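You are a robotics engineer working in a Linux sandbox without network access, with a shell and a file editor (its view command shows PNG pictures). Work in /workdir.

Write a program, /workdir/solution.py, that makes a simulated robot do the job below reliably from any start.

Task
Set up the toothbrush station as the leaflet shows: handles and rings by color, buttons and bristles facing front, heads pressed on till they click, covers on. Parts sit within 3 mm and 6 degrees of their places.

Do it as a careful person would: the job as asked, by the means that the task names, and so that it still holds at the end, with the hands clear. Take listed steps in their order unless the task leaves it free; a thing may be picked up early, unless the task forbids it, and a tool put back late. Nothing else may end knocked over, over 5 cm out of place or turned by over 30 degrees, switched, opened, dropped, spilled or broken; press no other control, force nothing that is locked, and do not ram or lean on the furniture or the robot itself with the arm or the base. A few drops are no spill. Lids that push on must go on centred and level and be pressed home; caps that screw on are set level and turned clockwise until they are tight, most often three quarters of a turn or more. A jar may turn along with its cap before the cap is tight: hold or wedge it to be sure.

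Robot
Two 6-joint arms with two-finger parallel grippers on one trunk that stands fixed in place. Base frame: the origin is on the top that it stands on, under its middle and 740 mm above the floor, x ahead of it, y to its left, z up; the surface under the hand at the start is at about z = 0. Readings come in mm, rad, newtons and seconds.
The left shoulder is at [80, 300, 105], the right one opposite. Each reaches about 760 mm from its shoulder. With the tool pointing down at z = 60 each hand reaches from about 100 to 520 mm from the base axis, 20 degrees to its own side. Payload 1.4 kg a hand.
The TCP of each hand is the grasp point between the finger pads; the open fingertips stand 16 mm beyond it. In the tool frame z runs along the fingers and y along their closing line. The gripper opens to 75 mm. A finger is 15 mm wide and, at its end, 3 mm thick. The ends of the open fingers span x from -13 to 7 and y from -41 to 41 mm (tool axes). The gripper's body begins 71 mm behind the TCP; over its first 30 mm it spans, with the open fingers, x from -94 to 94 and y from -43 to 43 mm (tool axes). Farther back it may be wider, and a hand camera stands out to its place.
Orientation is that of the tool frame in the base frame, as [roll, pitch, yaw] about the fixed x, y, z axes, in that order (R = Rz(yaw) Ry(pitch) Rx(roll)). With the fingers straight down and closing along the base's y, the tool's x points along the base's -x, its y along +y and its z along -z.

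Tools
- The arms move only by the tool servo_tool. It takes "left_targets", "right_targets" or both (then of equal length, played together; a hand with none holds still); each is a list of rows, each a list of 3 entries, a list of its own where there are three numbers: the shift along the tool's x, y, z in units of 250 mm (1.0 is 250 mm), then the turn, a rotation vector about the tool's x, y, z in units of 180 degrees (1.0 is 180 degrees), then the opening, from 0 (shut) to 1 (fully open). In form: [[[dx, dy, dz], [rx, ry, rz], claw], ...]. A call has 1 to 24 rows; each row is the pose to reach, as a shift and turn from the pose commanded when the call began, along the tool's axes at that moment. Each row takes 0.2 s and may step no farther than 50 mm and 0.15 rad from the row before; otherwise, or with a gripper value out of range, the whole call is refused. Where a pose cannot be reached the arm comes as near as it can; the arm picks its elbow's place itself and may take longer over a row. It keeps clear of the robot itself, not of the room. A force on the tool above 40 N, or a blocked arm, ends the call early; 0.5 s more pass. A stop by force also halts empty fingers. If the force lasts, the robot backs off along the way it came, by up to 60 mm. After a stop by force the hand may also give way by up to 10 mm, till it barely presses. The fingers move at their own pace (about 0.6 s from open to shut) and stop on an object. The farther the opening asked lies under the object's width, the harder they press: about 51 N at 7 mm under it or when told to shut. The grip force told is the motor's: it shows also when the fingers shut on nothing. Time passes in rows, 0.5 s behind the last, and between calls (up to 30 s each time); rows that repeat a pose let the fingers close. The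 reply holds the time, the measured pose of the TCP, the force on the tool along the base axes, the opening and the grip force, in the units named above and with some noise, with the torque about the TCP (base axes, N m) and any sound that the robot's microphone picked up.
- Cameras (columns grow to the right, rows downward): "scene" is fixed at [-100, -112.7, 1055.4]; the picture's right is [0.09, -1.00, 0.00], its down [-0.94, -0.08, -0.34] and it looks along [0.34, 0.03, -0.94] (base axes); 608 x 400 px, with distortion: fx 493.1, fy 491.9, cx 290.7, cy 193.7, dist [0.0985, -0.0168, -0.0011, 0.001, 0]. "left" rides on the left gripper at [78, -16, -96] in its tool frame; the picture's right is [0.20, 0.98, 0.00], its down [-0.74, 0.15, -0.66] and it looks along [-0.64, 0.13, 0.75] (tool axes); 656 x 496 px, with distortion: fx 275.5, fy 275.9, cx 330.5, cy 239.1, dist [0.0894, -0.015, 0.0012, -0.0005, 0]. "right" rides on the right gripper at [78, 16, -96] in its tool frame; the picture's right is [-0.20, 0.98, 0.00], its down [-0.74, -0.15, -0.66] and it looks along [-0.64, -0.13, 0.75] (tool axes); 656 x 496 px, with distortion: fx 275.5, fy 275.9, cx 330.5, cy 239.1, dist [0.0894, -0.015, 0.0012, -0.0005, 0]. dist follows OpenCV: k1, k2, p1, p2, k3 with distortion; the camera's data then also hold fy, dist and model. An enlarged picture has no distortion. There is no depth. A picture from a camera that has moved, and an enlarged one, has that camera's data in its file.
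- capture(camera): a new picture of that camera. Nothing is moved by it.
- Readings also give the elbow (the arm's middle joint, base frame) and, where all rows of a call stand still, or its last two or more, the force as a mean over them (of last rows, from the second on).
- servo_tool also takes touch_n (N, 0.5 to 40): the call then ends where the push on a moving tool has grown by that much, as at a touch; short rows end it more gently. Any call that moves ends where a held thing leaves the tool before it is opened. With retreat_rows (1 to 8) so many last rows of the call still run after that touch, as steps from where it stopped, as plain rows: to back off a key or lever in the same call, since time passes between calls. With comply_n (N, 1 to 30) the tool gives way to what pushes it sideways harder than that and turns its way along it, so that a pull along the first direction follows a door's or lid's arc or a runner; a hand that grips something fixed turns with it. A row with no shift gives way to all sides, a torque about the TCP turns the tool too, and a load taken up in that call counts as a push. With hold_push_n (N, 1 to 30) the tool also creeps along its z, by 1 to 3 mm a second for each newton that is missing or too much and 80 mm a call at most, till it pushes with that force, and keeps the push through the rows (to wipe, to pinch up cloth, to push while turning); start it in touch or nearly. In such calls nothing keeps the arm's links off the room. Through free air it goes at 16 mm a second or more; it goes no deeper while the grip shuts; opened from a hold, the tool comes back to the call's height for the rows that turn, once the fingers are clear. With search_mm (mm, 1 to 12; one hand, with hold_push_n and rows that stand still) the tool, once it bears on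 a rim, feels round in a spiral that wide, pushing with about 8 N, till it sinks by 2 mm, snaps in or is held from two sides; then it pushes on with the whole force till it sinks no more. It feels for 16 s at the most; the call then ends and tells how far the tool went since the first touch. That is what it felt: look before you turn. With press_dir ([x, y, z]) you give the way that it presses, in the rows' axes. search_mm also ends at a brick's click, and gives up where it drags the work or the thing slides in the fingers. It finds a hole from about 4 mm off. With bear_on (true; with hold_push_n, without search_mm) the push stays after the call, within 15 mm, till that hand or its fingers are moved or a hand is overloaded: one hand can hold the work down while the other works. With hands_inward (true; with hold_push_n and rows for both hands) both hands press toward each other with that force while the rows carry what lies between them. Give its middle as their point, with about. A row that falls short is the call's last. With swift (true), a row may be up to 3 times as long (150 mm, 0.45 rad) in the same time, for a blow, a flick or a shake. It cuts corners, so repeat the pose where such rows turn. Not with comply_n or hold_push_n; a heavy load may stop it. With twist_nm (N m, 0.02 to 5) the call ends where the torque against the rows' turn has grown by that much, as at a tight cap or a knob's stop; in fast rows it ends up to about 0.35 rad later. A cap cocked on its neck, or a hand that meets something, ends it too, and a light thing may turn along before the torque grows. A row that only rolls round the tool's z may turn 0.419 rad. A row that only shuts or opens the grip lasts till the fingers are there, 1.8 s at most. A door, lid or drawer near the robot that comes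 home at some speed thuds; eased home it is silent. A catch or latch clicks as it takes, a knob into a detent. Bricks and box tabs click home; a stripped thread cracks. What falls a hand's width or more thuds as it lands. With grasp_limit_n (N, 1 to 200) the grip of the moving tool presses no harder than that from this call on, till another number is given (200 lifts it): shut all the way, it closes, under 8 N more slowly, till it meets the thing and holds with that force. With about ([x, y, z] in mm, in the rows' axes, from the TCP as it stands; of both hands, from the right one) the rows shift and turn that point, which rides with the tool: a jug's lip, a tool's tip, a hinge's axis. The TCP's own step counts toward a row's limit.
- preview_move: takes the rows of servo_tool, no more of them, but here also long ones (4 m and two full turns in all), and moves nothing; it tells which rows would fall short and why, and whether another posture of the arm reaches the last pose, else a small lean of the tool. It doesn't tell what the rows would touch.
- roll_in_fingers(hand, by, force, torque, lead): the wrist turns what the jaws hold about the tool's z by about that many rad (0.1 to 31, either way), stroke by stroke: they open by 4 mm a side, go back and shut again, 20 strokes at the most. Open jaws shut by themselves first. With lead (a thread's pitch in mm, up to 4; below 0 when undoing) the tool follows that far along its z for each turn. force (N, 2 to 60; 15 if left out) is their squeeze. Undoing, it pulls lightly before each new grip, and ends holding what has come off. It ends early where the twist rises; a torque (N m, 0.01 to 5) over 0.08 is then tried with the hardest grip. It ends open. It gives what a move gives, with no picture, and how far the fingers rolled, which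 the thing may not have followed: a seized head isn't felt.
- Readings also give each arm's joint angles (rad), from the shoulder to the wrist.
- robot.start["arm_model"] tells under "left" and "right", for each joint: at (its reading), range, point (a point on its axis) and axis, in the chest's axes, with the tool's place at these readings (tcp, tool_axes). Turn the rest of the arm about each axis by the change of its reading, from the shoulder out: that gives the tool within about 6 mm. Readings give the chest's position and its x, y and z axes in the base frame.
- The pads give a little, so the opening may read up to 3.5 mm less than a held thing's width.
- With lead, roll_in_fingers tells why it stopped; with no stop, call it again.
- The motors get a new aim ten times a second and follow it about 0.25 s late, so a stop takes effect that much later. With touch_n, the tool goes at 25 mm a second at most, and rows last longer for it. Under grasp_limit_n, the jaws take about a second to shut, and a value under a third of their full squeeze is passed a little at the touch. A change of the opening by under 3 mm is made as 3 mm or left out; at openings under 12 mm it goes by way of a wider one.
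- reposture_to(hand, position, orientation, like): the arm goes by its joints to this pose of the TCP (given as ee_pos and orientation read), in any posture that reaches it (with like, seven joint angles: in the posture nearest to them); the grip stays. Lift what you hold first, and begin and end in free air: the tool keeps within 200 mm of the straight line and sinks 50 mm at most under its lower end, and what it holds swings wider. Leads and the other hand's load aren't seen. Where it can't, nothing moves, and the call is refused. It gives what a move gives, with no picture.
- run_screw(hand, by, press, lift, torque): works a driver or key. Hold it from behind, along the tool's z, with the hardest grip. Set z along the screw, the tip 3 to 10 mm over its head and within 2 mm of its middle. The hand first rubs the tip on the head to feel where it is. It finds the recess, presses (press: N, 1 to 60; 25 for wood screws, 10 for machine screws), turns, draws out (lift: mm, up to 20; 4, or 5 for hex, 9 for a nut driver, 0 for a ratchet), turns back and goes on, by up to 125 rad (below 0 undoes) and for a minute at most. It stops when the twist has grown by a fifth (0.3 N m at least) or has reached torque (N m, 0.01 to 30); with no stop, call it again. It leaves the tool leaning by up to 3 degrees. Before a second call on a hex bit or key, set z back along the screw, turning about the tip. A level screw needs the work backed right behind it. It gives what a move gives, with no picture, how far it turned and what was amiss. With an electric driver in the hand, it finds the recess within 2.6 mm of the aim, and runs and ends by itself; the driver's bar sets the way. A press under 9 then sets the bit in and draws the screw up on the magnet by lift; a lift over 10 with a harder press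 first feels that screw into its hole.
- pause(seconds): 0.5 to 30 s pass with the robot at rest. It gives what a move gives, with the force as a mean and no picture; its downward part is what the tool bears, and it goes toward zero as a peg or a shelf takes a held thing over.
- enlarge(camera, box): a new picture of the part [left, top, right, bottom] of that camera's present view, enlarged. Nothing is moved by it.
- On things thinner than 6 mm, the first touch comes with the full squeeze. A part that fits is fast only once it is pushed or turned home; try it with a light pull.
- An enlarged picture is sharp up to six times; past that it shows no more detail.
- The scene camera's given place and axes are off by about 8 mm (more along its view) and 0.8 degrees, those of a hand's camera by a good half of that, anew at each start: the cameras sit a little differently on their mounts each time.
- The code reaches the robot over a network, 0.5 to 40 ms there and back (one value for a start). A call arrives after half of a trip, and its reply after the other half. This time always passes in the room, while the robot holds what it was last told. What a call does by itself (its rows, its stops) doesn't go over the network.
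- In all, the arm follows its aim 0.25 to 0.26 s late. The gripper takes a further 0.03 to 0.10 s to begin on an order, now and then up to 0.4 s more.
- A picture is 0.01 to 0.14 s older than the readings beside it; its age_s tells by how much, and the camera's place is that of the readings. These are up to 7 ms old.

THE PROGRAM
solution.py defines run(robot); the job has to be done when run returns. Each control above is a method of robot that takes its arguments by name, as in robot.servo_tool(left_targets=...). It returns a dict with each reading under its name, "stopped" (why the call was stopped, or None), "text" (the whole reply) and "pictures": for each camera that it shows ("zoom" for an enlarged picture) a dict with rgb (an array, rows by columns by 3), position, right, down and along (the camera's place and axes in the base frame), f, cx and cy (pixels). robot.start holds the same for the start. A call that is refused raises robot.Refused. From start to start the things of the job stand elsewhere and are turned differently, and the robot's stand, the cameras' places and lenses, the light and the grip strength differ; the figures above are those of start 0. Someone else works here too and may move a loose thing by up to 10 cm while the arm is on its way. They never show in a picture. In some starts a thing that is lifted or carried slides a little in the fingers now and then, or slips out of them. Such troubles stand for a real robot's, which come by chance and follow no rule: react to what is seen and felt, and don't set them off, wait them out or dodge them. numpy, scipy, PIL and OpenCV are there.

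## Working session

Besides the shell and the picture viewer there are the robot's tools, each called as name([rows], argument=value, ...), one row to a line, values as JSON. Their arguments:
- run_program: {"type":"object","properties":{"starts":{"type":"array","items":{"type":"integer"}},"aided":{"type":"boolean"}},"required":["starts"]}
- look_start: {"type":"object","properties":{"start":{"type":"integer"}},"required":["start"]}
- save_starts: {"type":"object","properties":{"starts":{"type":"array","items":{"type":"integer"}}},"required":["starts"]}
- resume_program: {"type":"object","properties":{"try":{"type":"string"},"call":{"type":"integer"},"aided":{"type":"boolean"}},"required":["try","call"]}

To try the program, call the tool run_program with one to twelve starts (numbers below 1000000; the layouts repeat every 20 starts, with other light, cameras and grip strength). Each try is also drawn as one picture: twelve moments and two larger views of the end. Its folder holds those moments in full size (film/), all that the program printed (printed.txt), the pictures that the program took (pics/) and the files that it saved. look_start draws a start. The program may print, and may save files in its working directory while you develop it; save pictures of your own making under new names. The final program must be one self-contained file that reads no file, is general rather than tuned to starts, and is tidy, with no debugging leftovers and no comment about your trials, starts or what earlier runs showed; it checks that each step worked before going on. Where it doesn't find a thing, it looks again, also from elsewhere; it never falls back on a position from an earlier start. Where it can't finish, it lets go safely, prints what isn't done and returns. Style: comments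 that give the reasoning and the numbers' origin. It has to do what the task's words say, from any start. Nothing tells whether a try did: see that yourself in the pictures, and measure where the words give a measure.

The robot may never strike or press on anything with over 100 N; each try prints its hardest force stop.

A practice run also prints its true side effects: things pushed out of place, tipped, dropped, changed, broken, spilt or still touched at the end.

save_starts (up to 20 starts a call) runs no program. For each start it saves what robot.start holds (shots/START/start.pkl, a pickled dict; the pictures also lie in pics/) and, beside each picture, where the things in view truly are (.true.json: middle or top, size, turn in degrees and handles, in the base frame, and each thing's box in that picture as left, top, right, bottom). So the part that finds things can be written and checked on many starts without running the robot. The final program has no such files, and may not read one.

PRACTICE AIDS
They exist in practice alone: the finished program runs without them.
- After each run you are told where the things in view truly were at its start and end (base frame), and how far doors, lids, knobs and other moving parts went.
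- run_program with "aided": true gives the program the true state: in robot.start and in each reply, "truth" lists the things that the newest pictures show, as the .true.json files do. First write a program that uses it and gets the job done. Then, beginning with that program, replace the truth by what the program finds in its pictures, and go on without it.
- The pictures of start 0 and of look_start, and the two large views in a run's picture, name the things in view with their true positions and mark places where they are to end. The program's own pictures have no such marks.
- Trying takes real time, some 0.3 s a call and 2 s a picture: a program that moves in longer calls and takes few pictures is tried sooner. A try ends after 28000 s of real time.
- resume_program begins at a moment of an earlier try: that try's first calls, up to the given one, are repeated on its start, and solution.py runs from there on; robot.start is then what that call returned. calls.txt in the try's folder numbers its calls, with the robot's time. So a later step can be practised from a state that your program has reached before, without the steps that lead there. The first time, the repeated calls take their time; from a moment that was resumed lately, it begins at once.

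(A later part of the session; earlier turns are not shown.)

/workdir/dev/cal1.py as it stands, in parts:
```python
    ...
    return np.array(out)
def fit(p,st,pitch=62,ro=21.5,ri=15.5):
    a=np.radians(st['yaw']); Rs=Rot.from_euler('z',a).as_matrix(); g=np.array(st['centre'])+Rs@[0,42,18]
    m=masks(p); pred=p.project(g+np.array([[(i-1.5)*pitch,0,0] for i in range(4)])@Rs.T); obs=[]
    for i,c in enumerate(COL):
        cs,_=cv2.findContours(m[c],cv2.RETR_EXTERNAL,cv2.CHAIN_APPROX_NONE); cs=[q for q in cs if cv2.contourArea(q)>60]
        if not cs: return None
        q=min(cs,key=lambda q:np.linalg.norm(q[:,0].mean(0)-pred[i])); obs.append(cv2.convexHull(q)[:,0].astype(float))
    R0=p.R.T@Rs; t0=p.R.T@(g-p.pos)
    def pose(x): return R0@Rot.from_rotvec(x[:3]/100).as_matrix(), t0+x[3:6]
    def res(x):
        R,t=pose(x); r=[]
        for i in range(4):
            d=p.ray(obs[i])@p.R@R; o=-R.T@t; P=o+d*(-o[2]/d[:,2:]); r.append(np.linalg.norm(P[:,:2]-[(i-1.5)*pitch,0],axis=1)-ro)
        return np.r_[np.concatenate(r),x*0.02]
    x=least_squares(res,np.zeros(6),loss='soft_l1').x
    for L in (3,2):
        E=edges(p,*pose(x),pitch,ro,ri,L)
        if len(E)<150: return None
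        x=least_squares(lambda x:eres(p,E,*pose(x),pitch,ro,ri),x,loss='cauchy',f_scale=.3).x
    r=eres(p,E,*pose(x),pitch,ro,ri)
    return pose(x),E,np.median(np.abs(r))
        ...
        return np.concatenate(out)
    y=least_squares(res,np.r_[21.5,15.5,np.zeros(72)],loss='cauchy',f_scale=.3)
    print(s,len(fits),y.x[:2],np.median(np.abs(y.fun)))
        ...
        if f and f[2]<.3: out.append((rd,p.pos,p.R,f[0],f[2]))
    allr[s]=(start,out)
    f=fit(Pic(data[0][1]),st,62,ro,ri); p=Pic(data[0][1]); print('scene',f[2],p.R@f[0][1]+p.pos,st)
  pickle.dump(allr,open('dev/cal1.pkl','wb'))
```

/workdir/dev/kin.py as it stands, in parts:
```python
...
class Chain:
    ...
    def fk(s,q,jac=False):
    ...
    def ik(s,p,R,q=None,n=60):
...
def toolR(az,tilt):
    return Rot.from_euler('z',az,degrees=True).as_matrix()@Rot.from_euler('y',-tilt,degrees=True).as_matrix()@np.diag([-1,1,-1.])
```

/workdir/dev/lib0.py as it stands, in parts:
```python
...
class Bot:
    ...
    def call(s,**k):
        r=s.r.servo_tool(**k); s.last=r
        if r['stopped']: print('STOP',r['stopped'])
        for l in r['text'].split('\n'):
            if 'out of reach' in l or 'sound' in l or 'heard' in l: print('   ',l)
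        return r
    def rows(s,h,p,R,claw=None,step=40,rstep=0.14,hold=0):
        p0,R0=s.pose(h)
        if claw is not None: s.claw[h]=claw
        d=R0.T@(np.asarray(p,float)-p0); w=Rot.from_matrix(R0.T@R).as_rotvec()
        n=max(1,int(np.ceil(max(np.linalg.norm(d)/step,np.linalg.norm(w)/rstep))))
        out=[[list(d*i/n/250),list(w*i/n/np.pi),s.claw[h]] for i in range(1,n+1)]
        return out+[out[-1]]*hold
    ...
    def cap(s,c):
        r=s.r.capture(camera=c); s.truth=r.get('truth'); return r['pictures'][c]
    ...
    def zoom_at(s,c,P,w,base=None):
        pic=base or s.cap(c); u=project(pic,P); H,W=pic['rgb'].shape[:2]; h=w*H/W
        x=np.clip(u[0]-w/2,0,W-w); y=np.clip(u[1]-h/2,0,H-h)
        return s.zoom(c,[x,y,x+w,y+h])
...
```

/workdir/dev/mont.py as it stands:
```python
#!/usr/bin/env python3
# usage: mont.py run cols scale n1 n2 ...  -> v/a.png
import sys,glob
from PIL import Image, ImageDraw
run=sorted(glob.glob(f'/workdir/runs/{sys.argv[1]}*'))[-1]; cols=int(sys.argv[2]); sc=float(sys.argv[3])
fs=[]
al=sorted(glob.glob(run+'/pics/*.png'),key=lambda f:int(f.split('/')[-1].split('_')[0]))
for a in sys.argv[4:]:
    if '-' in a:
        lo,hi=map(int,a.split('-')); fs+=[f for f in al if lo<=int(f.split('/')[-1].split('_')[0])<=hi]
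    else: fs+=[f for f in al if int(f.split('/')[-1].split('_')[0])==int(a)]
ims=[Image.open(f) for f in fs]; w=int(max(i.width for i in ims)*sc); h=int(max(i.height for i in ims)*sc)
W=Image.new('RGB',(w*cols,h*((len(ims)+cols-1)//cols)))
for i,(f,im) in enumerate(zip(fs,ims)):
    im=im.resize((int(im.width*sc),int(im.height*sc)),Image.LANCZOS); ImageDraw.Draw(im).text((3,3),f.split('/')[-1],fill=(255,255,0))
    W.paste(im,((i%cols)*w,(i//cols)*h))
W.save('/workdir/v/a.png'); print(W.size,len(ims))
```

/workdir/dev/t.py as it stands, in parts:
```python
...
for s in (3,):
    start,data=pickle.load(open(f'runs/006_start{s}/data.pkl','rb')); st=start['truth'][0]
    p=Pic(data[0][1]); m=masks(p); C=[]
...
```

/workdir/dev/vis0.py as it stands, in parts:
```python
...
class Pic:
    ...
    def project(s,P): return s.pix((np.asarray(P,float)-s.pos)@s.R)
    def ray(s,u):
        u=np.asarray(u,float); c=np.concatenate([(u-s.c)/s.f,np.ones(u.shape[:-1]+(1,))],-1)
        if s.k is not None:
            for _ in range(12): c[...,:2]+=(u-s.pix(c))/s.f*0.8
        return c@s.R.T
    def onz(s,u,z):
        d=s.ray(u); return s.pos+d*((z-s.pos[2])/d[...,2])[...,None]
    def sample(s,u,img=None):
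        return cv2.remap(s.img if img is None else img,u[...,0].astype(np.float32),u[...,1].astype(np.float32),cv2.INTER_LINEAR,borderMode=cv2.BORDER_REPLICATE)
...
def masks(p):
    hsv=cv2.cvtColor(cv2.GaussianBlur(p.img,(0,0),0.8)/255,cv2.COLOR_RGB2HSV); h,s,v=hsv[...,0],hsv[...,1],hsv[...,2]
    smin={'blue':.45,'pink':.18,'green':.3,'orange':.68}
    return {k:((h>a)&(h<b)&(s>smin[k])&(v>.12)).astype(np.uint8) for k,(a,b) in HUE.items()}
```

View /workdir/v/a.png

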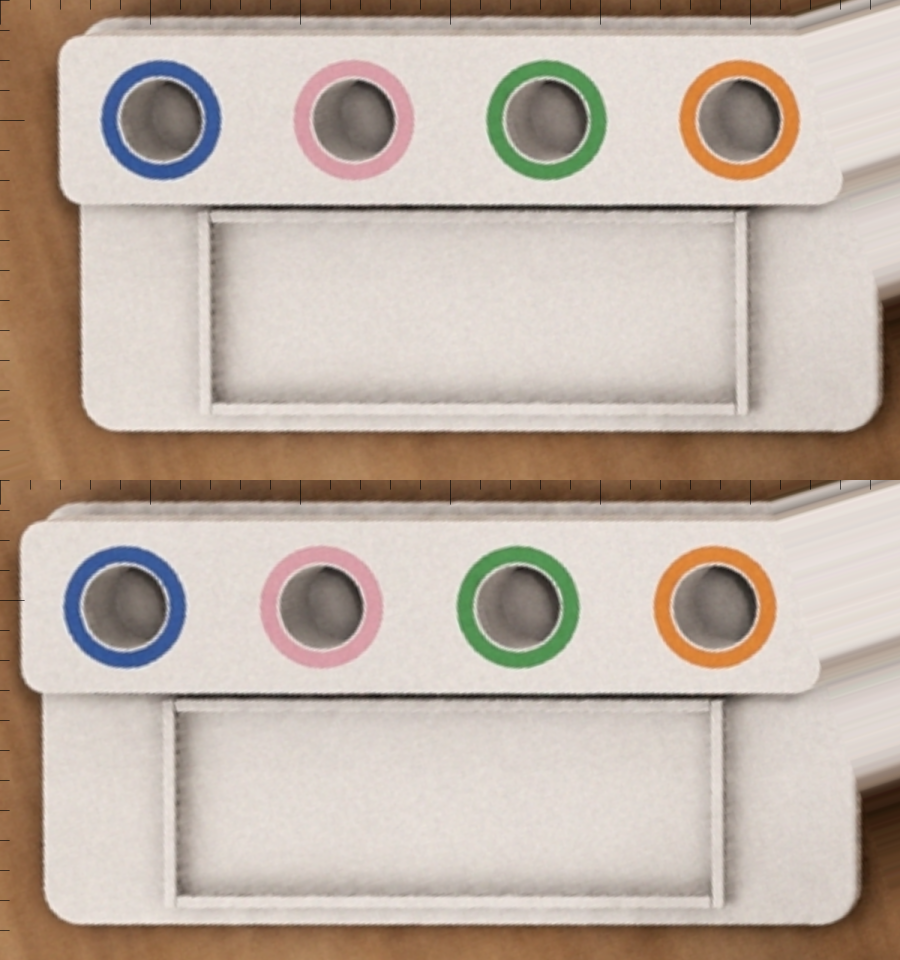

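```bash
cd /workdir
python3 - <<'EOF'
import re
s=open('dev/cal1.py').read()
s=s.replace('pitch=62,ro=21.5,ri=15.5','pitch=64,ro=19.8,ri=14.4').replace('[0,42,18]','[0,38,18]').replace(',62,',',64,').replace('21.5,15.5','19.8,14.4')
s=s[:s.index("    f=fit(Pic(data[0][1])")]+"  pickle.dump(allr,open('dev/cal1.pkl','wb'))\n"
s=s.replace("cs=[q for q in cs if cv2.contourArea(q)>60]","cs=[q for q in cs if cv2.contourArea(q)>60 and ringlike(p,q)]")
s=s.replace("def fit(","""def ringlike(p,q):
    if len(q)<6 or p.ray(q[:,0])[:,2].max()>-.05: return False
    _,(a,b),_=cv2.fitEllipse(p.onz(cv2.convexHull(q)[:,0],36)[:,:2].astype(np.float32)) if len(cv2.convexHull(q))>5 else (0,(0,0),0)
    return 28<a and b<55
def fit(""")
s=s.replace("allr[s]=(start,out)","allr[s]=(start,out); print(len(out))")
open('dev/cal1.py','w').write(s)
s=open('dev/vis0.py').read().replace("'orange':.68","'orange':.5"); open('dev/vis0.py','w').write(s)
EOF
time python3 dev/cal1.py
cat > dev/cal2.py <<'EOF'
import sys,pickle; sys.path.insert(0,'dev')
from vis0 import *
from kin import *
allr=pickle.load(open('dev/cal1.pkl','rb'))
for s,(start,out) in allr.items():
    st=start['truth'][0]; ch=Chain(start['arm_model']['left'])
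    Rs=Rot.from_euler('z',st['yaw'],degrees=True).as_matrix(); g=np.array(st['centre'])+Rs@[0,38,18]
    print('==',s)
    for rd,pos,Rc,(R,t),e in out[:10]:
        Rt=Rs@R.T; pt=g-Rt@t
        Rtool=Rot.from_euler('xyz',rd['left_orientation']).as_matrix(); D=Rt@Rc.T
        tcp=pt+D@(rd['left_ee_pos']-pos)
        q=np.array(rd['left_joint angles'])[ch.idx]; pf,Rf=ch.fk(q)
        print(q,'dtcp',tcp-rd['left_ee_pos'],'rot tool',np.degrees(Rtool.T@Rot.from_matrix(D).as_rotvec()),'fk',np.linalg.norm(pf-rd['left_ee_pos']).round(1))
EOF
python3 dev/cal2.py
```

```text
14 22 [19.93 14.54] 0.1556626762732059
22
3 22 [19.92 14.57] 0.14532431594743161
22
4 7 [19.87 14.44] 0.16722274600758769
7
== 14
[ 1.22 -0.17  1.68  1.15  1.95  0.37] dtcp [ 4.4  -6.99 -7.53] rot tool [-1.48 -0.12 -3.61] fk 0.3
[ 0.99  0.03  1.45  1.32  1.46 -0.6 ] dtcp [-3.86 -3.96 -6.16] rot tool [-0.96  0.4  -3.21] fk 0.4
[1.23 0.18 1.24 1.38 1.7  0.07] dtcp [ 0.3  -4.28 -7.61] rot tool [-0.04  0.54 -0.92] fk 0.2
[ 1.17  0.58  1.17  1.37  1.72 -0.04] dtcp [-1.81 -2.96 -5.31] rot tool [-0.54  0.55 -2.26] fk 0.7
[ 1.29  0.58  0.97  1.42  1.69 -0.11] dtcp [  2.88  -3.28 -10.65] rot tool [-1.06  0.98 -2.75] fk 0.1
[ 0.99  0.58  1.    1.36  1.52 -0.56] dtcp [-5.65 -4.12 -6.59] rot tool [-0.6   1.87 -3.44] fk 0.1
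[ 0.96  0.48  1.18  1.28  1.27 -0.8 ] dtcp [-4.1  -1.52 -7.31] rot tool [-0.11  2.19 -3.14] fk 0.4
[ 0.93  0.1   1.44  1.19  1.37 -0.28] dtcp [-2.29 -6.08 -7.32] rot tool [ 0.48  1.24 -0.5 ] fk 0.0
[ 0.89  0.2   1.31  1.42  1.37 -0.63] dtcp [-4.27 -5.38 -5.51] rot tool [-0.32  0.14 -2.76] fk 0.5
[ 1.04  0.63  0.97  1.28  1.7  -0.53] dtcp [-1.38 -7.38 -7.22] rot tool [-0.84  0.76 -3.11] fk 0.8
== 3
[ 0.94  0.77  0.79  1.28  1.24 -1.22] dtcp [-0.43  1.88  9.82] rot tool [-2.09 -0.34  1.14] fk 0.3
[ 1.03  0.76  0.79  1.38  1.29 -1.34] dtcp [-1.51 -1.64  8.82] rot tool [-1.76 -0.3   1.33] fk 0.5
[ 0.97  0.6   0.86  1.42  1.27 -0.88] dtcp [-4.39 -1.22  8.57] rot tool [-1.64 -1.11  2.04] fk 0.4
[ 0.98  0.73  0.86  1.38  1.25 -1.  ] dtcp [-1.9   0.97 10.01] rot tool [-1.89 -0.81  1.12] fk 0.4
[ 1.19  0.61  0.96  1.33  1.33 -0.75] dtcp [-5.73 -2.51  7.54] rot tool [-1.22 -1.35  1.75] fk 0.6
[ 0.79  0.56  1.07  1.18  0.97 -1.17] dtcp [0.3  5.67 7.36] rot tool [-1.74 -0.22  1.89] fk 0.3
[ 0.53  0.15  1.49  1.09  0.86 -1.14] dtcp [-2.5   8.45  7.16] rot tool [-1.57 -1.06  2.68] fk 0.4
[ 0.85  0.53  1.2   1.1   0.94 -1.17] dtcp [-0.43  3.67  6.89] rot tool [-1.5  -0.36  2.18] fk 1.1
[ 0.87  0.31  1.09  1.44  1.27 -1.11] dtcp [-2.92  0.94  9.  ] rot tool [-2.15 -1.89  1.67] fk 0.0
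[ 0.85  0.67  0.87  1.37  1.1  -0.95] dtcp [-1.22  1.75  8.08] rot tool [-1.95 -1.07  1.78] fk 0.4
== 4
[ 0.9   0.25  1.67  0.57  1.61 -0.03] dtcp [-8.29  0.73  5.46] rot tool [-2.19 -1.12  2.49] fk 0.5
[1.05 0.23 1.5  1.01 1.7  0.65] dtcp [-8.01 -3.79  4.43] rot tool [ 0.23 -3.43  4.06] fk 0.8
[ 0.97  0.03  1.67  0.74  1.61 -0.17] dtcp [-12.13   0.87   3.8 ] rot tool [-1.4  -0.37  3.89] fk 0.4
[ 1.08  0.5   0.99  1.27  1.4  -0.09] dtcp [-3.06 -6.25  1.03] rot tool [-3.19 -1.53  2.45] fk 0.4
[1.13 0.23 1.74 0.54 1.74 0.36] dtcp [-10.6    2.08   1.17] rot tool [-1.11 -0.79  3.9 ] fk 0.7
[1.25 0.55 1.05 1.17 1.81 0.22] dtcp [ -7.16 -10.28   5.7 ] rot tool [-0.66 -4.04  2.57] fk 0.5
[ 0.76  0.1   1.58  0.87  1.41 -0.23] dtcp [-4.86 -4.4   6.26] rot tool [-2.87 -1.87  2.38] fk 0.6
real	0m29.564s
user	0m30.030s
sys	0m0.598s
```

```bash
cd /workdir; cat > dev/cal2.py <<'EOF'
import sys,pickle; sys.path.insert(0,'dev')
from vis0 import *
from kin import *
allr=pickle.load(open('dev/cal1.pkl','rb'))
for s,(start,out) in allr.items():
    if len(out)<15: continue
    _,data=pickle.load(open(f'runs/006_start{s}/data.pkl','rb')); clocks=[d[0]['clock'] for d in data]
    st=start['truth'][0]; ch=Chain(start['arm_model']['left']); rows=[]
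    for rd,pos,Rc,(R,t),e in out:
        Rtool=Rot.from_euler('xyz',rd['left_orientation']).as_matrix(); p=np.array(rd['left_ee_pos'])
        q=np.array(rd['left_joint angles'])[ch.idx]; q,_,_=ch.ik(p,Rtool,q); _,_,J,P=ch.fk(q,True)
        k=clocks.index(rd['clock']); sg=np.sign(q-np.array(data[k-1][0]['left_joint angles'])[ch.idx])
        com=p+Rtool@[-35,0,-110]; grav=np.array([np.cross(com-P[i],[0,0,-1])@J[3:,i] for i in range(6)])/100
        rows.append((q,sg,grav,Rtool.T@(pos-p),Rtool.T@Rc,R,t))
    def model(x,use,row):
        q,sg,grav,cp,cR,R,t=row
        dq=np.radians(x[:6]+use[0]*x[15:21]*sg+use[1]*x[21:27]*grav+use[2]*x[27:33]*(q-ch.at)+use[3]*(x[33:39]*np.sin(3*q)+x[39:45]*np.cos(3*q)))
        p,Rt=ch.fk(q+dq); C=p+Rt@(cp+x[6:9]); Rc=Rt@cR@Rot.from_rotvec(np.radians(x[9:12])).as_matrix()
        Rs=Rot.from_euler('z',st['yaw']+x[14],degrees=True).as_matrix(); g=np.array(st['centre'])+[x[12],x[13],0]+Rs@[0,38,18]
        return Rc@t+C-g, np.degrees(Rot.from_matrix(Rc@R@Rs.T).as_rotvec())
    for use in ((0,0,0,0),(1,0,0,0),(0,1,0,0),(0,0,1,0),(1,1,1,0),(1,1,1,1)):
        def res(x):
            r=[np.r_[a,b*2] for a,b in (model(x,use,r) for r in rows)]
            return np.r_[np.concatenate(r),x[:6]/4,x[6:9]/6,x[9:12]/.8,x[12:15]/.6,x[15:]/3]
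        o=least_squares(res,np.zeros(45)); r=o.fun[:6*len(rows)].reshape(-1,6)
        print(s,use,'rms mm',r[:,:3].std(0),'deg',r[:,3:].std(0)/2)
        if use in((0,0,0,0),(1,1,1,0)): print('    off',o.x[:6],'cam',o.x[6:12],'back',o.x[15:21],'grav',o.x[21:27],'gain',o.x[27:33])
EOF
python3 dev/cal2.py
```

```text
14 (0, 0, 0, 0) rms mm [2.79 2.92 1.64] deg [0.71 0.41 1.09]
    off [-0.32 -0.46  2.33 -1.74  0.5   2.79] cam [-7.31 -4.4  -0.14  0.61  0.08  0.2 ] back [0. 0. 0. 0. 0. 0.] grav [0. 0. 0. 0. 0. 0.] gain [0. 0. 0. 0. 0. 0.]
14 (1, 0, 0, 0) rms mm [2.13 2.42 1.72] deg [0.52 0.4  0.54]
14 (0, 1, 0, 0) rms mm [2.73 2.88 1.61] deg [0.65 0.43 1.09]
14 (0, 0, 1, 0) rms mm [2.75 2.78 1.65] deg [0.65 0.44 1.  ]
14 (1, 1, 1, 0) rms mm [1.99 2.28 1.64] deg [0.51 0.42 0.53]
    off [-0.2  -2.74  0.78 -1.16  0.3   3.02] cam [-6.23 -4.56  5.84  1.21  0.38  0.45] back [-0.22 -0.09  0.03 -0.24 -0.51 -0.67] grav [-0.    0.58  0.02  1.28  5.03  1.02] gain [-0.18 -1.22 -0.51  0.83  2.1  -0.89]
14 (1, 1, 1, 1) rms mm [1.61 1.67 1.46] deg [0.46 0.43 0.43]
3 (0, 0, 0, 0) rms mm [1.25 1.43 0.98] deg [0.37 0.22 0.42]
    off [ 1.04 -0.24  1.38 -3.3   0.01 -0.76] cam [  4.23  -3.7  -14.94  -0.2   -0.22   0.11] back [0. 0. 0. 0. 0. 0.] grav [0. 0. 0. 0. 0. 0.] gain [0. 0. 0. 0. 0. 0.]
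3 (1, 0, 0, 0) rms mm [1.16 1.08 0.99] deg [0.35 0.22 0.32]
3 (0, 1, 0, 0) rms mm [1.27 1.2  0.88] deg [0.34 0.25 0.4 ]
3 (0, 0, 1, 0) rms mm [1.09 1.26 0.79] deg [0.31 0.18 0.41]
3 (1, 1, 1, 0) rms mm [0.96 0.77 0.73] deg [0.28 0.21 0.3 ]
    off [-0.4  -2.54  2.25 -2.6   0.16 -0.95] cam [ 4.42 -2.15 -8.75 -0.22 -0.4  -0.13] back [-0.09 -0.02  0.05 -0.03 -0.26 -0.16] grav [ 0.    0.31 -0.23 -0.49  1.44  1.19] gain [ 1.4   0.05 -0.26 -1.24  0.68  0.08]
3 (1, 1, 1, 1) rms mm [0.81 0.79 0.69] deg [0.27 0.21 0.28]
```

```bash
cd /workdir
cat > dev/lib1.py <<'EOF'
from lib0 import *
class Bot1(Bot):
    def __init__(s,robot):
        super().__init__(robot); s.cmd={h:s.pose(h) for h in('left','right')}; s.trace=[]
    def go(s,h,p,R,claw=None,step=40,hold=0,**k):
        p=np.asarray(p,float)
        if claw is not None: s.claw[h]=claw
        p0,R0=s.cmd[h]; d=R0.T@(p-p0); w=Rot.from_matrix(R0.T@R).as_rotvec()
        n=max(1,int(np.ceil(max(np.linalg.norm(d)/step,np.linalg.norm(w)/0.14))))
        if n+hold>24:
            s.go(h,(p+p0)/2,R0@Rot.from_rotvec(w/2).as_matrix(),claw,step,0,**k); return s.go(h,p,R,claw,step,hold,**k)
        rows=[[list(d*i/n/250),list(w*i/n/np.pi),s.claw[h]] for i in range(1,n+1)]
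        r=s.call(**{h+'_targets':rows+rows[-1:]*hold},**k)
        s.cmd[h]=s.pose(h) if r['stopped'] else (p,R)
        s.trace.append((h,s.cmd[h],{k:v for k,v in r.items() if k not in('pictures','truth')}))
        return r
    def shift(s,h,d,**k):
        p,R=s.cmd[h]; return s.go(h,p+d,R,**k)
EOF
cat > solution.py <<'EOF'
import sys,time; sys.path.insert(0,'/workdir/dev')
from lib1 import *
def run(robot):
    b=Bot1(robot); rng=np.random.default_rng(1); data=[]
    p,R=b.pose('left'); b.go('left',p+[0,0,70],toolR(0,18))
    b.go('right',[250,-380,170],toolR(-20,10))
    b.go('left',[330,100,210],toolR(-40,25))
    for c,az,tilt in (([220,-60,170],-80,25),([280,220,190],0,25),([300,-60,100],-60,25)):
        b.go('left',[c[0],c[1],200],toolR(az,tilt))
        for i in range(22):
            a=25 if i<12 else 8
            b.go('left',c+rng.uniform(-a,a,3),toolR(az,tilt)@Rot.from_rotvec(rng.uniform(-a,a,3)/200).as_matrix(),step=rng.choice([5,15,40]),hold=int(rng.choice([0,0,3])))
        b.go('left',[c[0],c[1],200],toolR(az,tilt))
    b.go('left',[330,290,210],toolR(0,25))
    if robot.start['truth'][0]['yaw']==9:
      def shoot(h,items):
        pic=b.cap(h); data.append((h,b.last,pic,b.truth))
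        for P,w in items: data.append((h,b.last,b.zoom_at(h,P,w,pic),b.truth))
      b.go('right',[360,-100,150],toolR(70,30))
      b.go('right',[372,-10,110],toolR(90,50))
      shoot('right',(([403,100,74],300),([403,100,125],120),([403,100,70],120),([340,100,40],170)))
      b.go('right',[250,-10,75],toolR(90,40))
      shoot('right',(([282,100,9],110),([225,100,19],110)))
      b.go('right',[250,-100,150],toolR(70,30)); b.go('right',[250,-300,170],toolR(0,10))
      b.go('left',[280,130,140],toolR(0,45))
      b.go('left',[280,130,110],toolR(0,45))
      shoot('left',(([403,100,74],200),([403,160,120],110),([340,100,40],120),([340,160,40],120),([282,100,9],110)))
    pickle.dump((robot.start,data,b.trace),open('data.pkl','wb'))
EOF
```

```text
(no output)
```

run_program(starts=[14,3], aided=true)

```text
start 14: the program ran to its end; ended at 113 s after 97 calls; force stops 0; side effects: none; picture: runs/007_start14/film.png
truly, at the start (base frame, mm): toothbrush station middle [312.0, -68.0, 18.0], turned 9.0 degrees; drip insert middle [239.0, -430.0, 12.0], turned -89.0 degrees; rinsing tumbler middle [337.0, -494.0, 40.0], turned -89.0 degrees; travel toothpaste middle [334.0, -358.0, 47.0], turned -89.0 degrees; floss pot middle [336.0, -424.0, 21.0], turned -89.0 degrees; blue brush handle middle [403.0, 160.0, 74.0], turned -90.0 degrees; blue name ring middle [282.0, 220.0, 9.0], turned -90.0 degrees; bristle cover middle [225.0, 280.0, 19.0], turned -90.0 degrees; pink brush handle middle [403.0, 280.0, 74.0], turned -90.0 degrees; pink name ring middle [282.0, 100.0, 9.0], turned -90.0 degrees; bristle cover middle [225.0, 220.0, 19.0], turned -90.0 degrees; green brush handle middle [403.0, 100.0, 74.0], turned -90.0 degrees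; green name ring middle [282.0, 280.0, 9.0], turned -90.0 degrees; bristle cover middle [225.0, 160.0, 19.0], turned -90.0 degrees; orange brush handle middle [403.0, 220.0, 74.0], turned -90.0 degrees; orange name ring middle [270.0, 180.0, 9.0], turned -62.0 degrees
truly, at the end (base frame, mm): toothbrush station middle [312.0, -68.0, 18.0], turned 9.0 degrees; drip insert middle [239.0, -430.0, 12.0], turned -89.0 degrees; rinsing tumbler middle [337.0, -494.0, 40.0], turned -89.0 degrees; travel toothpaste middle [334.0, -358.0, 47.0], turned -89.0 degrees; floss pot middle [336.0, -424.0, 21.0], turned -89.0 degrees; blue brush handle middle [403.0, 160.0, 74.0], turned -90.0 degrees; blue name ring middle [282.0, 220.0, 9.0], turned -90.0 degrees; bristle cover middle [225.0, 280.0, 19.0], turned -90.0 degrees; pink brush handle middle [403.0, 280.0, 74.0], turned -90.0 degrees; pink name ring middle [282.0, 100.0, 9.0], turned -90.0 degrees; bristle cover middle [225.0, 220.0, 19.0], turned -90.0 degrees; green brush handle middle [403.0, 100.0, 74.0], turned -90.0 degrees; green name ring middle [282.0, 280.0, 9.0], turned -90.0 degrees; bristle cover middle [225.0, 160.0, 19.0], turned -90.0 degrees; orange brush handle middle [403.0, 220.0, 74.0], turned -90.0 degrees; orange name ring middle [270.0, 180.0, 9.0], turned -62.0 degrees

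start 3: the program ran to its end; ended at 101 s after 76 calls; force stops 0; side effects: none; picture: runs/007_start3/film.png
truly, at the start (base frame, mm): toothbrush station middle [292.0, -64.0, 18.0], turned 164.0 degrees; drip insert middle [232.0, -452.0, 12.0], turned -95.0 degrees; rinsing tumbler middle [323.0, -526.0, 40.0], turned -95.0 degrees; travel toothpaste middle [335.0, -391.0, 47.0], turned -95.0 degrees; floss pot middle [329.0, -457.0, 21.0], turned -95.0 degrees; blue brush handle middle [403.0, 160.0, 74.0], turned -90.0 degrees; blue name ring middle [282.0, 220.0, 9.0], turned -90.0 degrees; bristle cover middle [227.0, 295.0, 19.0], turned -26.0 degrees; pink brush handle middle [403.0, 280.0, 74.0], turned -90.0 degrees; pink name ring middle [282.0, 100.0, 9.0], turned -90.0 degrees; bristle cover middle [244.0, 213.0, 19.0], turned 129.0 degrees; green brush handle middle [403.0, 100.0, 74.0], turned -90.0 degrees; green name ring middle [270.0, 291.0, 9.0], turned 34.0 degrees; bristle cover middle [225.0, 160.0, 19.0], turned -90.0 degrees; orange brush handle middle [403.0, 220.0, 74.0], turned -90.0 degrees; orange name ring middle [282.0, 160.0, 9.0], turned -90.0 degrees
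truly, at the end (base frame, mm): toothbrush station middle [292.0, -64.0, 18.0], turned 164.0 degrees; drip insert middle [232.0, -452.0, 12.0], turned -95.0 degrees; rinsing tumbler middle [323.0, -526.0, 40.0], turned -95.0 degrees; travel toothpaste middle [335.0, -391.0, 47.0], turned -95.0 degrees; floss pot middle [329.0, -457.0, 21.0], turned -95.0 degrees; blue brush handle middle [403.0, 160.0, 74.0], turned -90.0 degrees; blue name ring middle [282.0, 220.0, 9.0], turned -90.0 degrees; bristle cover middle [227.0, 295.0, 19.0], turned -26.0 degrees; pink brush handle middle [403.0, 280.0, 74.0], turned -90.0 degrees; pink name ring middle [282.0, 100.0, 9.0], turned -90.0 degrees; bristle cover middle [244.0, 213.0, 19.0], turned 129.0 degrees; green brush handle middle [403.0, 100.0, 74.0], turned -90.0 degrees; green name ring middle [270.0, 291.0, 9.0], turned 34.0 degrees; bristle cover middle [225.0, 160.0, 19.0], turned -90.0 degrees; orange brush handle middle [403.0, 220.0, 74.0], turned -90.0 degrees; orange name ring middle [282.0, 160.0, 9.0], turned -90.0 degrees
```

```bash
cd /workdir; cat > dev/t.py <<'EOF'
import sys,pickle; sys.path.insert(0,'dev')
from vis0 import *
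from kin import *
from PIL import Image,ImageDraw
W=Image.new('RGB',(1800,600),'white'); D=ImageDraw.Draw(W)
for k,s in enumerate((14,3)):
    start,data,tr=pickle.load(open(f'runs/007_start{s}/data.pkl','rb')); ch=Chain(start['arm_model']['left'])
    prev=None; out=[]
    for h,(p,R),rd in tr:
        if h!='left': continue
        q=np.array(rd['left_joint angles'])[ch.idx]; q,_,_=ch.ik(np.array(rd['left_ee_pos']),Rot.from_euler('xyz',rd['left_orientation']).as_matrix(),q)
        qc,_,m=ch.ik(p,R,q)
        if prev is not None: out.append(np.r_[q-prev,qc-q])
        prev=q
    o=np.array(out)*1000
    for j in range(6):
        x0=j*300+150; y0=k*300+150; D.line([x0-140,y0,x0+140,y0],fill='gray'); D.line([x0,y0-140,x0,y0+140],fill='gray')
        for i,(a,b) in enumerate(zip(o[:,j],o[:,6+j])):
            x=x0+np.sign(a)*np.sqrt(abs(a))*8; y=y0-b*4; D.ellipse([x-2,y-2,x+2,y+2],fill=['red','green','blue','black'][min(3,i//24)])
        pos=o[:,j]>5; neg=o[:,j]<-5
        print(s,j,'lead+ %.1f±%.1f  lead- %.1f±%.1f'%(o[pos,6+j].mean(),o[pos,6+j].std(),o[neg,6+j].mean(),o[neg,6+j].std()))
W.save('v/b.png')
EOF
python3 dev/t.py; dev/mont.py 007_start14 4 0.72 1-200
```

```text
14 0 lead+ 8.7±4.0  lead- -8.8±3.4
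14 1 lead+ 20.6±7.1  lead- -18.0±9.8
14 2 lead+ 16.7±9.8  lead- -25.8±4.9
14 3 lead+ 28.0±16.9  lead- -25.8±14.4
14 4 lead+ 23.5±10.6  lead- -21.8±6.9
14 5 lead+ 15.2±11.8  lead- -18.3±9.4
3 0 lead+ 6.8±2.8  lead- -7.4±3.0
3 1 lead+ 21.0±7.1  lead- -17.9±8.7
3 2 lead+ 15.1±9.1  lead- -25.6±8.4
3 3 lead+ 31.2±20.9  lead- -29.9±13.3
3 4 lead+ 19.0±9.4  lead- -20.2±7.6
3 5 lead+ 16.0±10.6  lead- -18.5±14.0
(1888, 1444) 14
```

View /workdir/v/b.png

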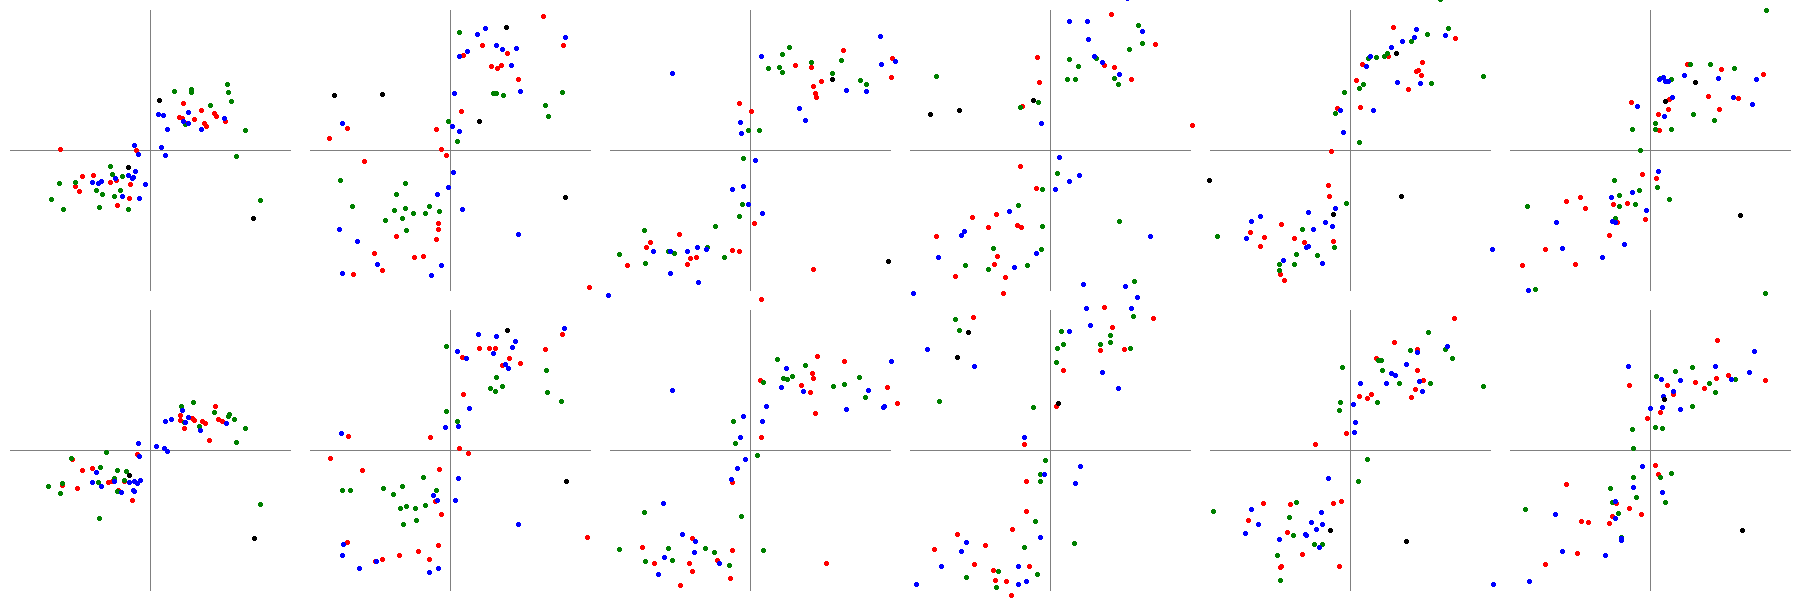

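View /workdir/v/a.png

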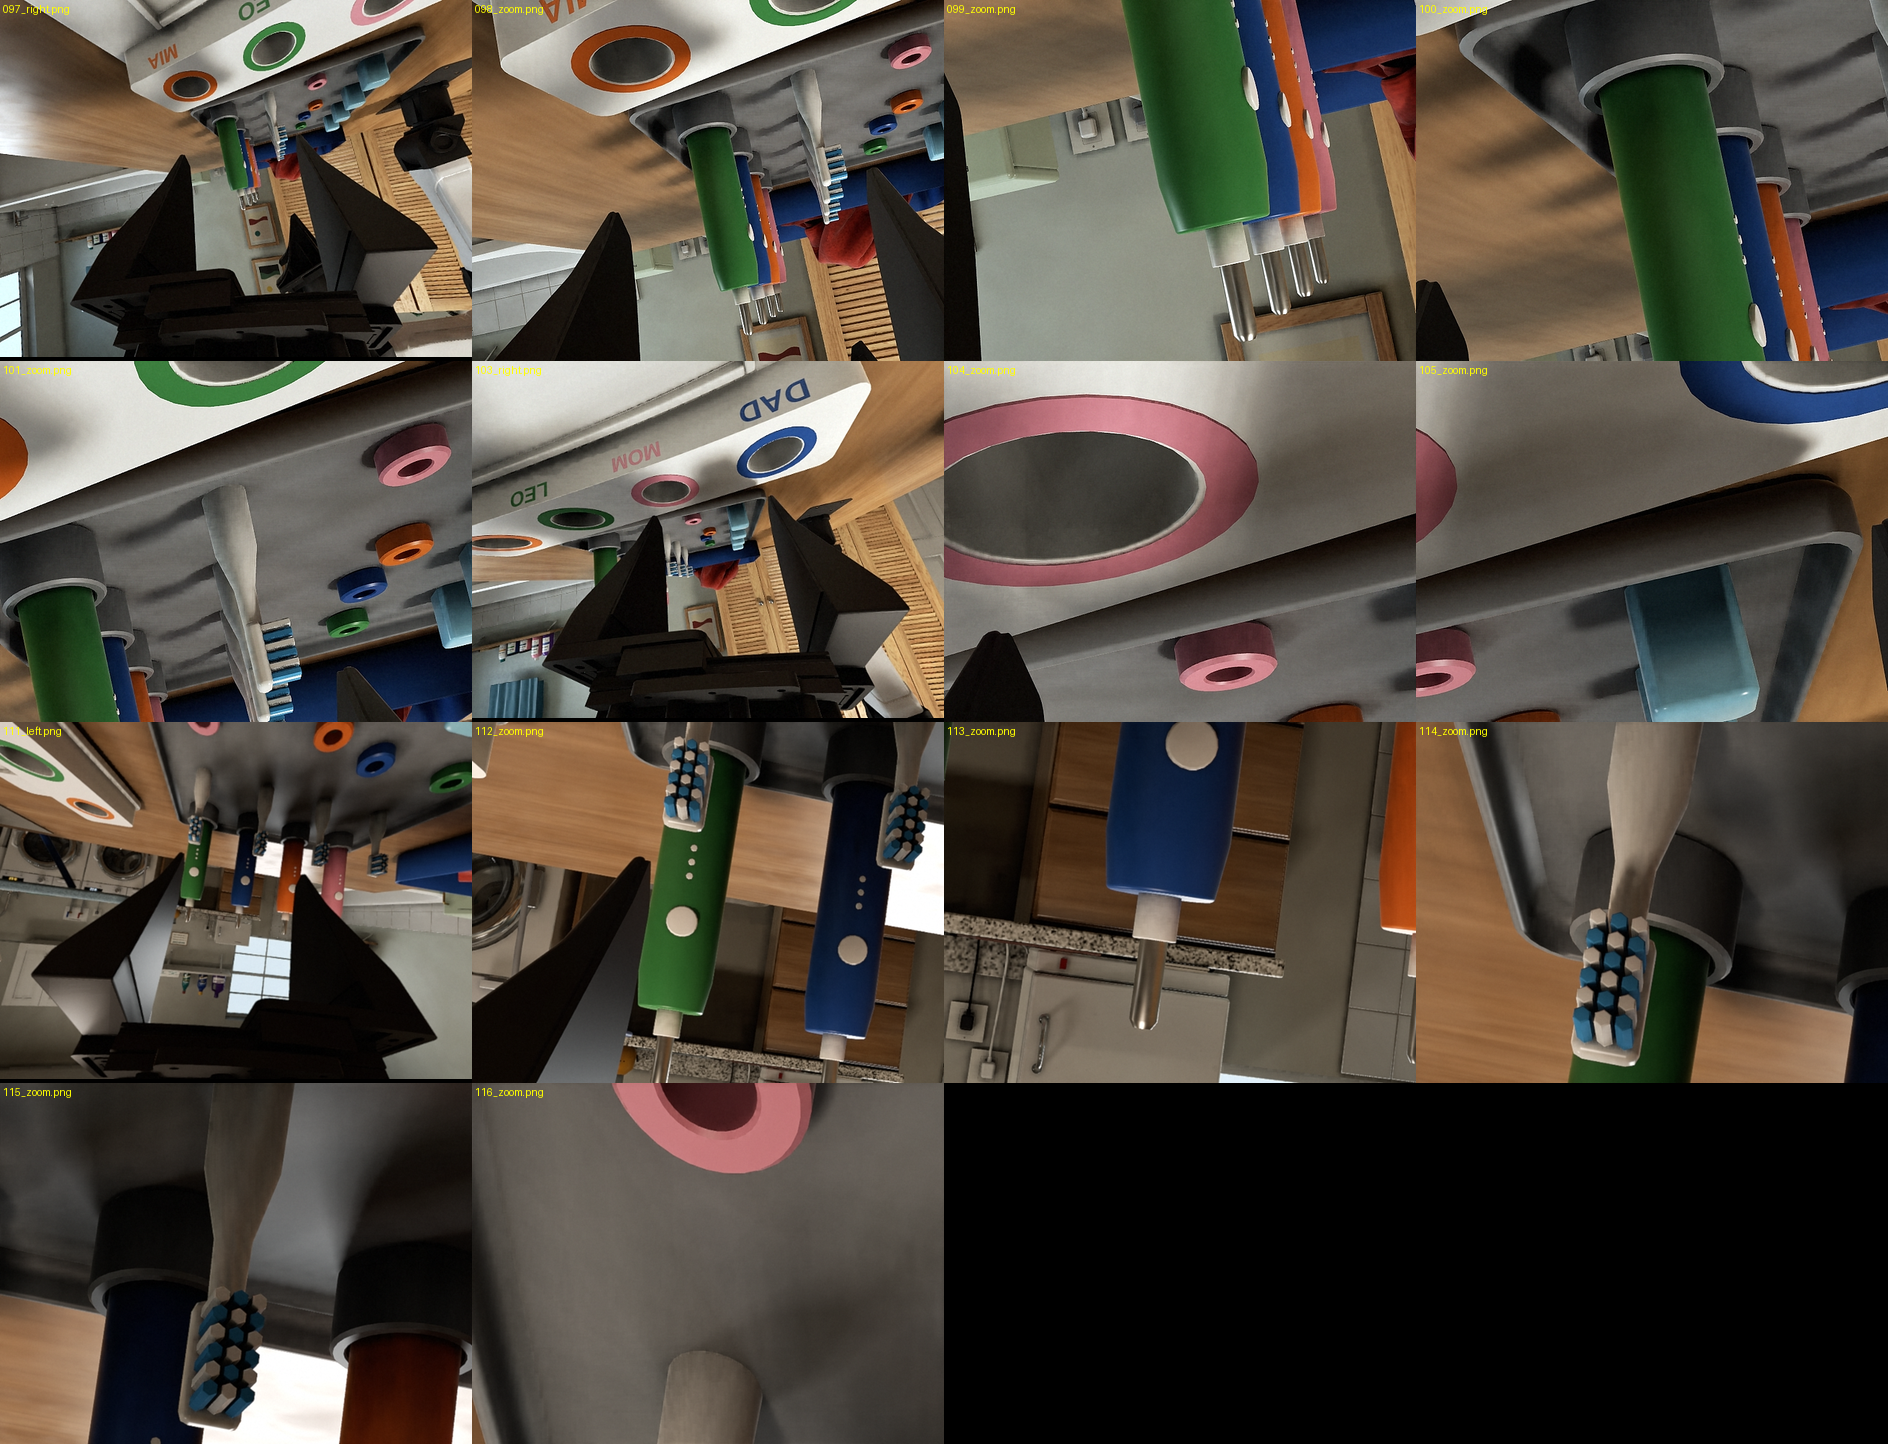

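```bash
cd /workdir
cat > dev/t.py <<'EOF'
import sys,pickle; sys.path.insert(0,'dev')
from cal1 import *
start,data,tr=pickle.load(open(f'runs/007_start14/data.pkl','rb')); st=start['truth'][0]
P=[Pic(d[2]) for d in data]
# camera pose from hand-picked correspondences: ring centroids + shaft tips
def correct(ps,obs):
    p=ps[0]; pos0,R0=p.pos.copy(),p.R.copy()
    def setp(x):
        for q in ps: q.pos=pos0+x[:3]; q.R=Rot.from_rotvec(x[3:]/200).as_matrix()@R0
    def res(x):
        setp(x); return np.r_[np.concatenate([(P[i].project(X)-u)/P[i].f*200 for i,X,u in obs]),x*.03]
    o=least_squares(res,np.zeros(6)); setp(o.x); print(o.x,o.fun[:-6])
k=1/0.72
def U_(x,y,c,r): return np.array([(x-472*c)*k,(y-361*r)*k])
correct(P[:5],[(2,[403,100,143],U_(1245,340,2,0)),(2,[403,160,143],U_(1283,314,2,0)),(2,[403,220,143],U_(1307,295,2,0)),(2,[403,280,143],U_(1321,283,2,0)),
  (4,[282,100,13],U_(415,466,0,1)),(4,[270,180,13],U_(406,551,0,1)),(4,[282,220,13],U_(364,589,0,1)),(4,[282,280,13],U_(349,628,0,1))])
def rect(p,c,z0,z1,w,sc):
    d=np.array(c)-p.pos[:2]; d/=np.linalg.norm(d); e=np.array([d[1],-d[0]])
    X,Z=np.meshgrid(np.arange(-w,w,1/sc),np.arange(z1,z0,-1/sc)); Q=np.dstack([c+X[...,None]*e,Z])
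    im=np.clip(p.sample(p.project(Q))*1.25,0,255).astype(np.uint8)
    for z in range(z0,z1+1,2):
        y=int((z1-z)*sc); cv2.line(im,(0,y),(8 if z%10 else 20,y),(255,255,0))
        if z%10==0: cv2.putText(im,str(z),(22,y+5),0,.5,(255,255,0))
    for x in range(-w,w,2): cv2.line(im,(int((x+w)*sc),0),(int((x+w)*sc),8 if x%10 else 20),(255,255,0))
    return im
ims=[rect(P[2],[403,100],70,150,20,10),rect(P[3],[403,100],0,80,20,10),rect(P[4],[340,100],0,80,20,10),rect(P[4],[282,100],-30,50,20,10)]
cv2.imwrite('v/b.png',np.hstack(ims)[...,::-1])
EOF
python3 dev/t.py
```

```text
[  4.79  -6.17  -3.47 -11.17  14.53  -1.07] [ 0.27  0.36 -0.25 -0.1  -0.28 -0.16  0.32 -0.53 -0.14 -0.46  0.12  0.07 -0.06  0.7   0.04  0.11]
```

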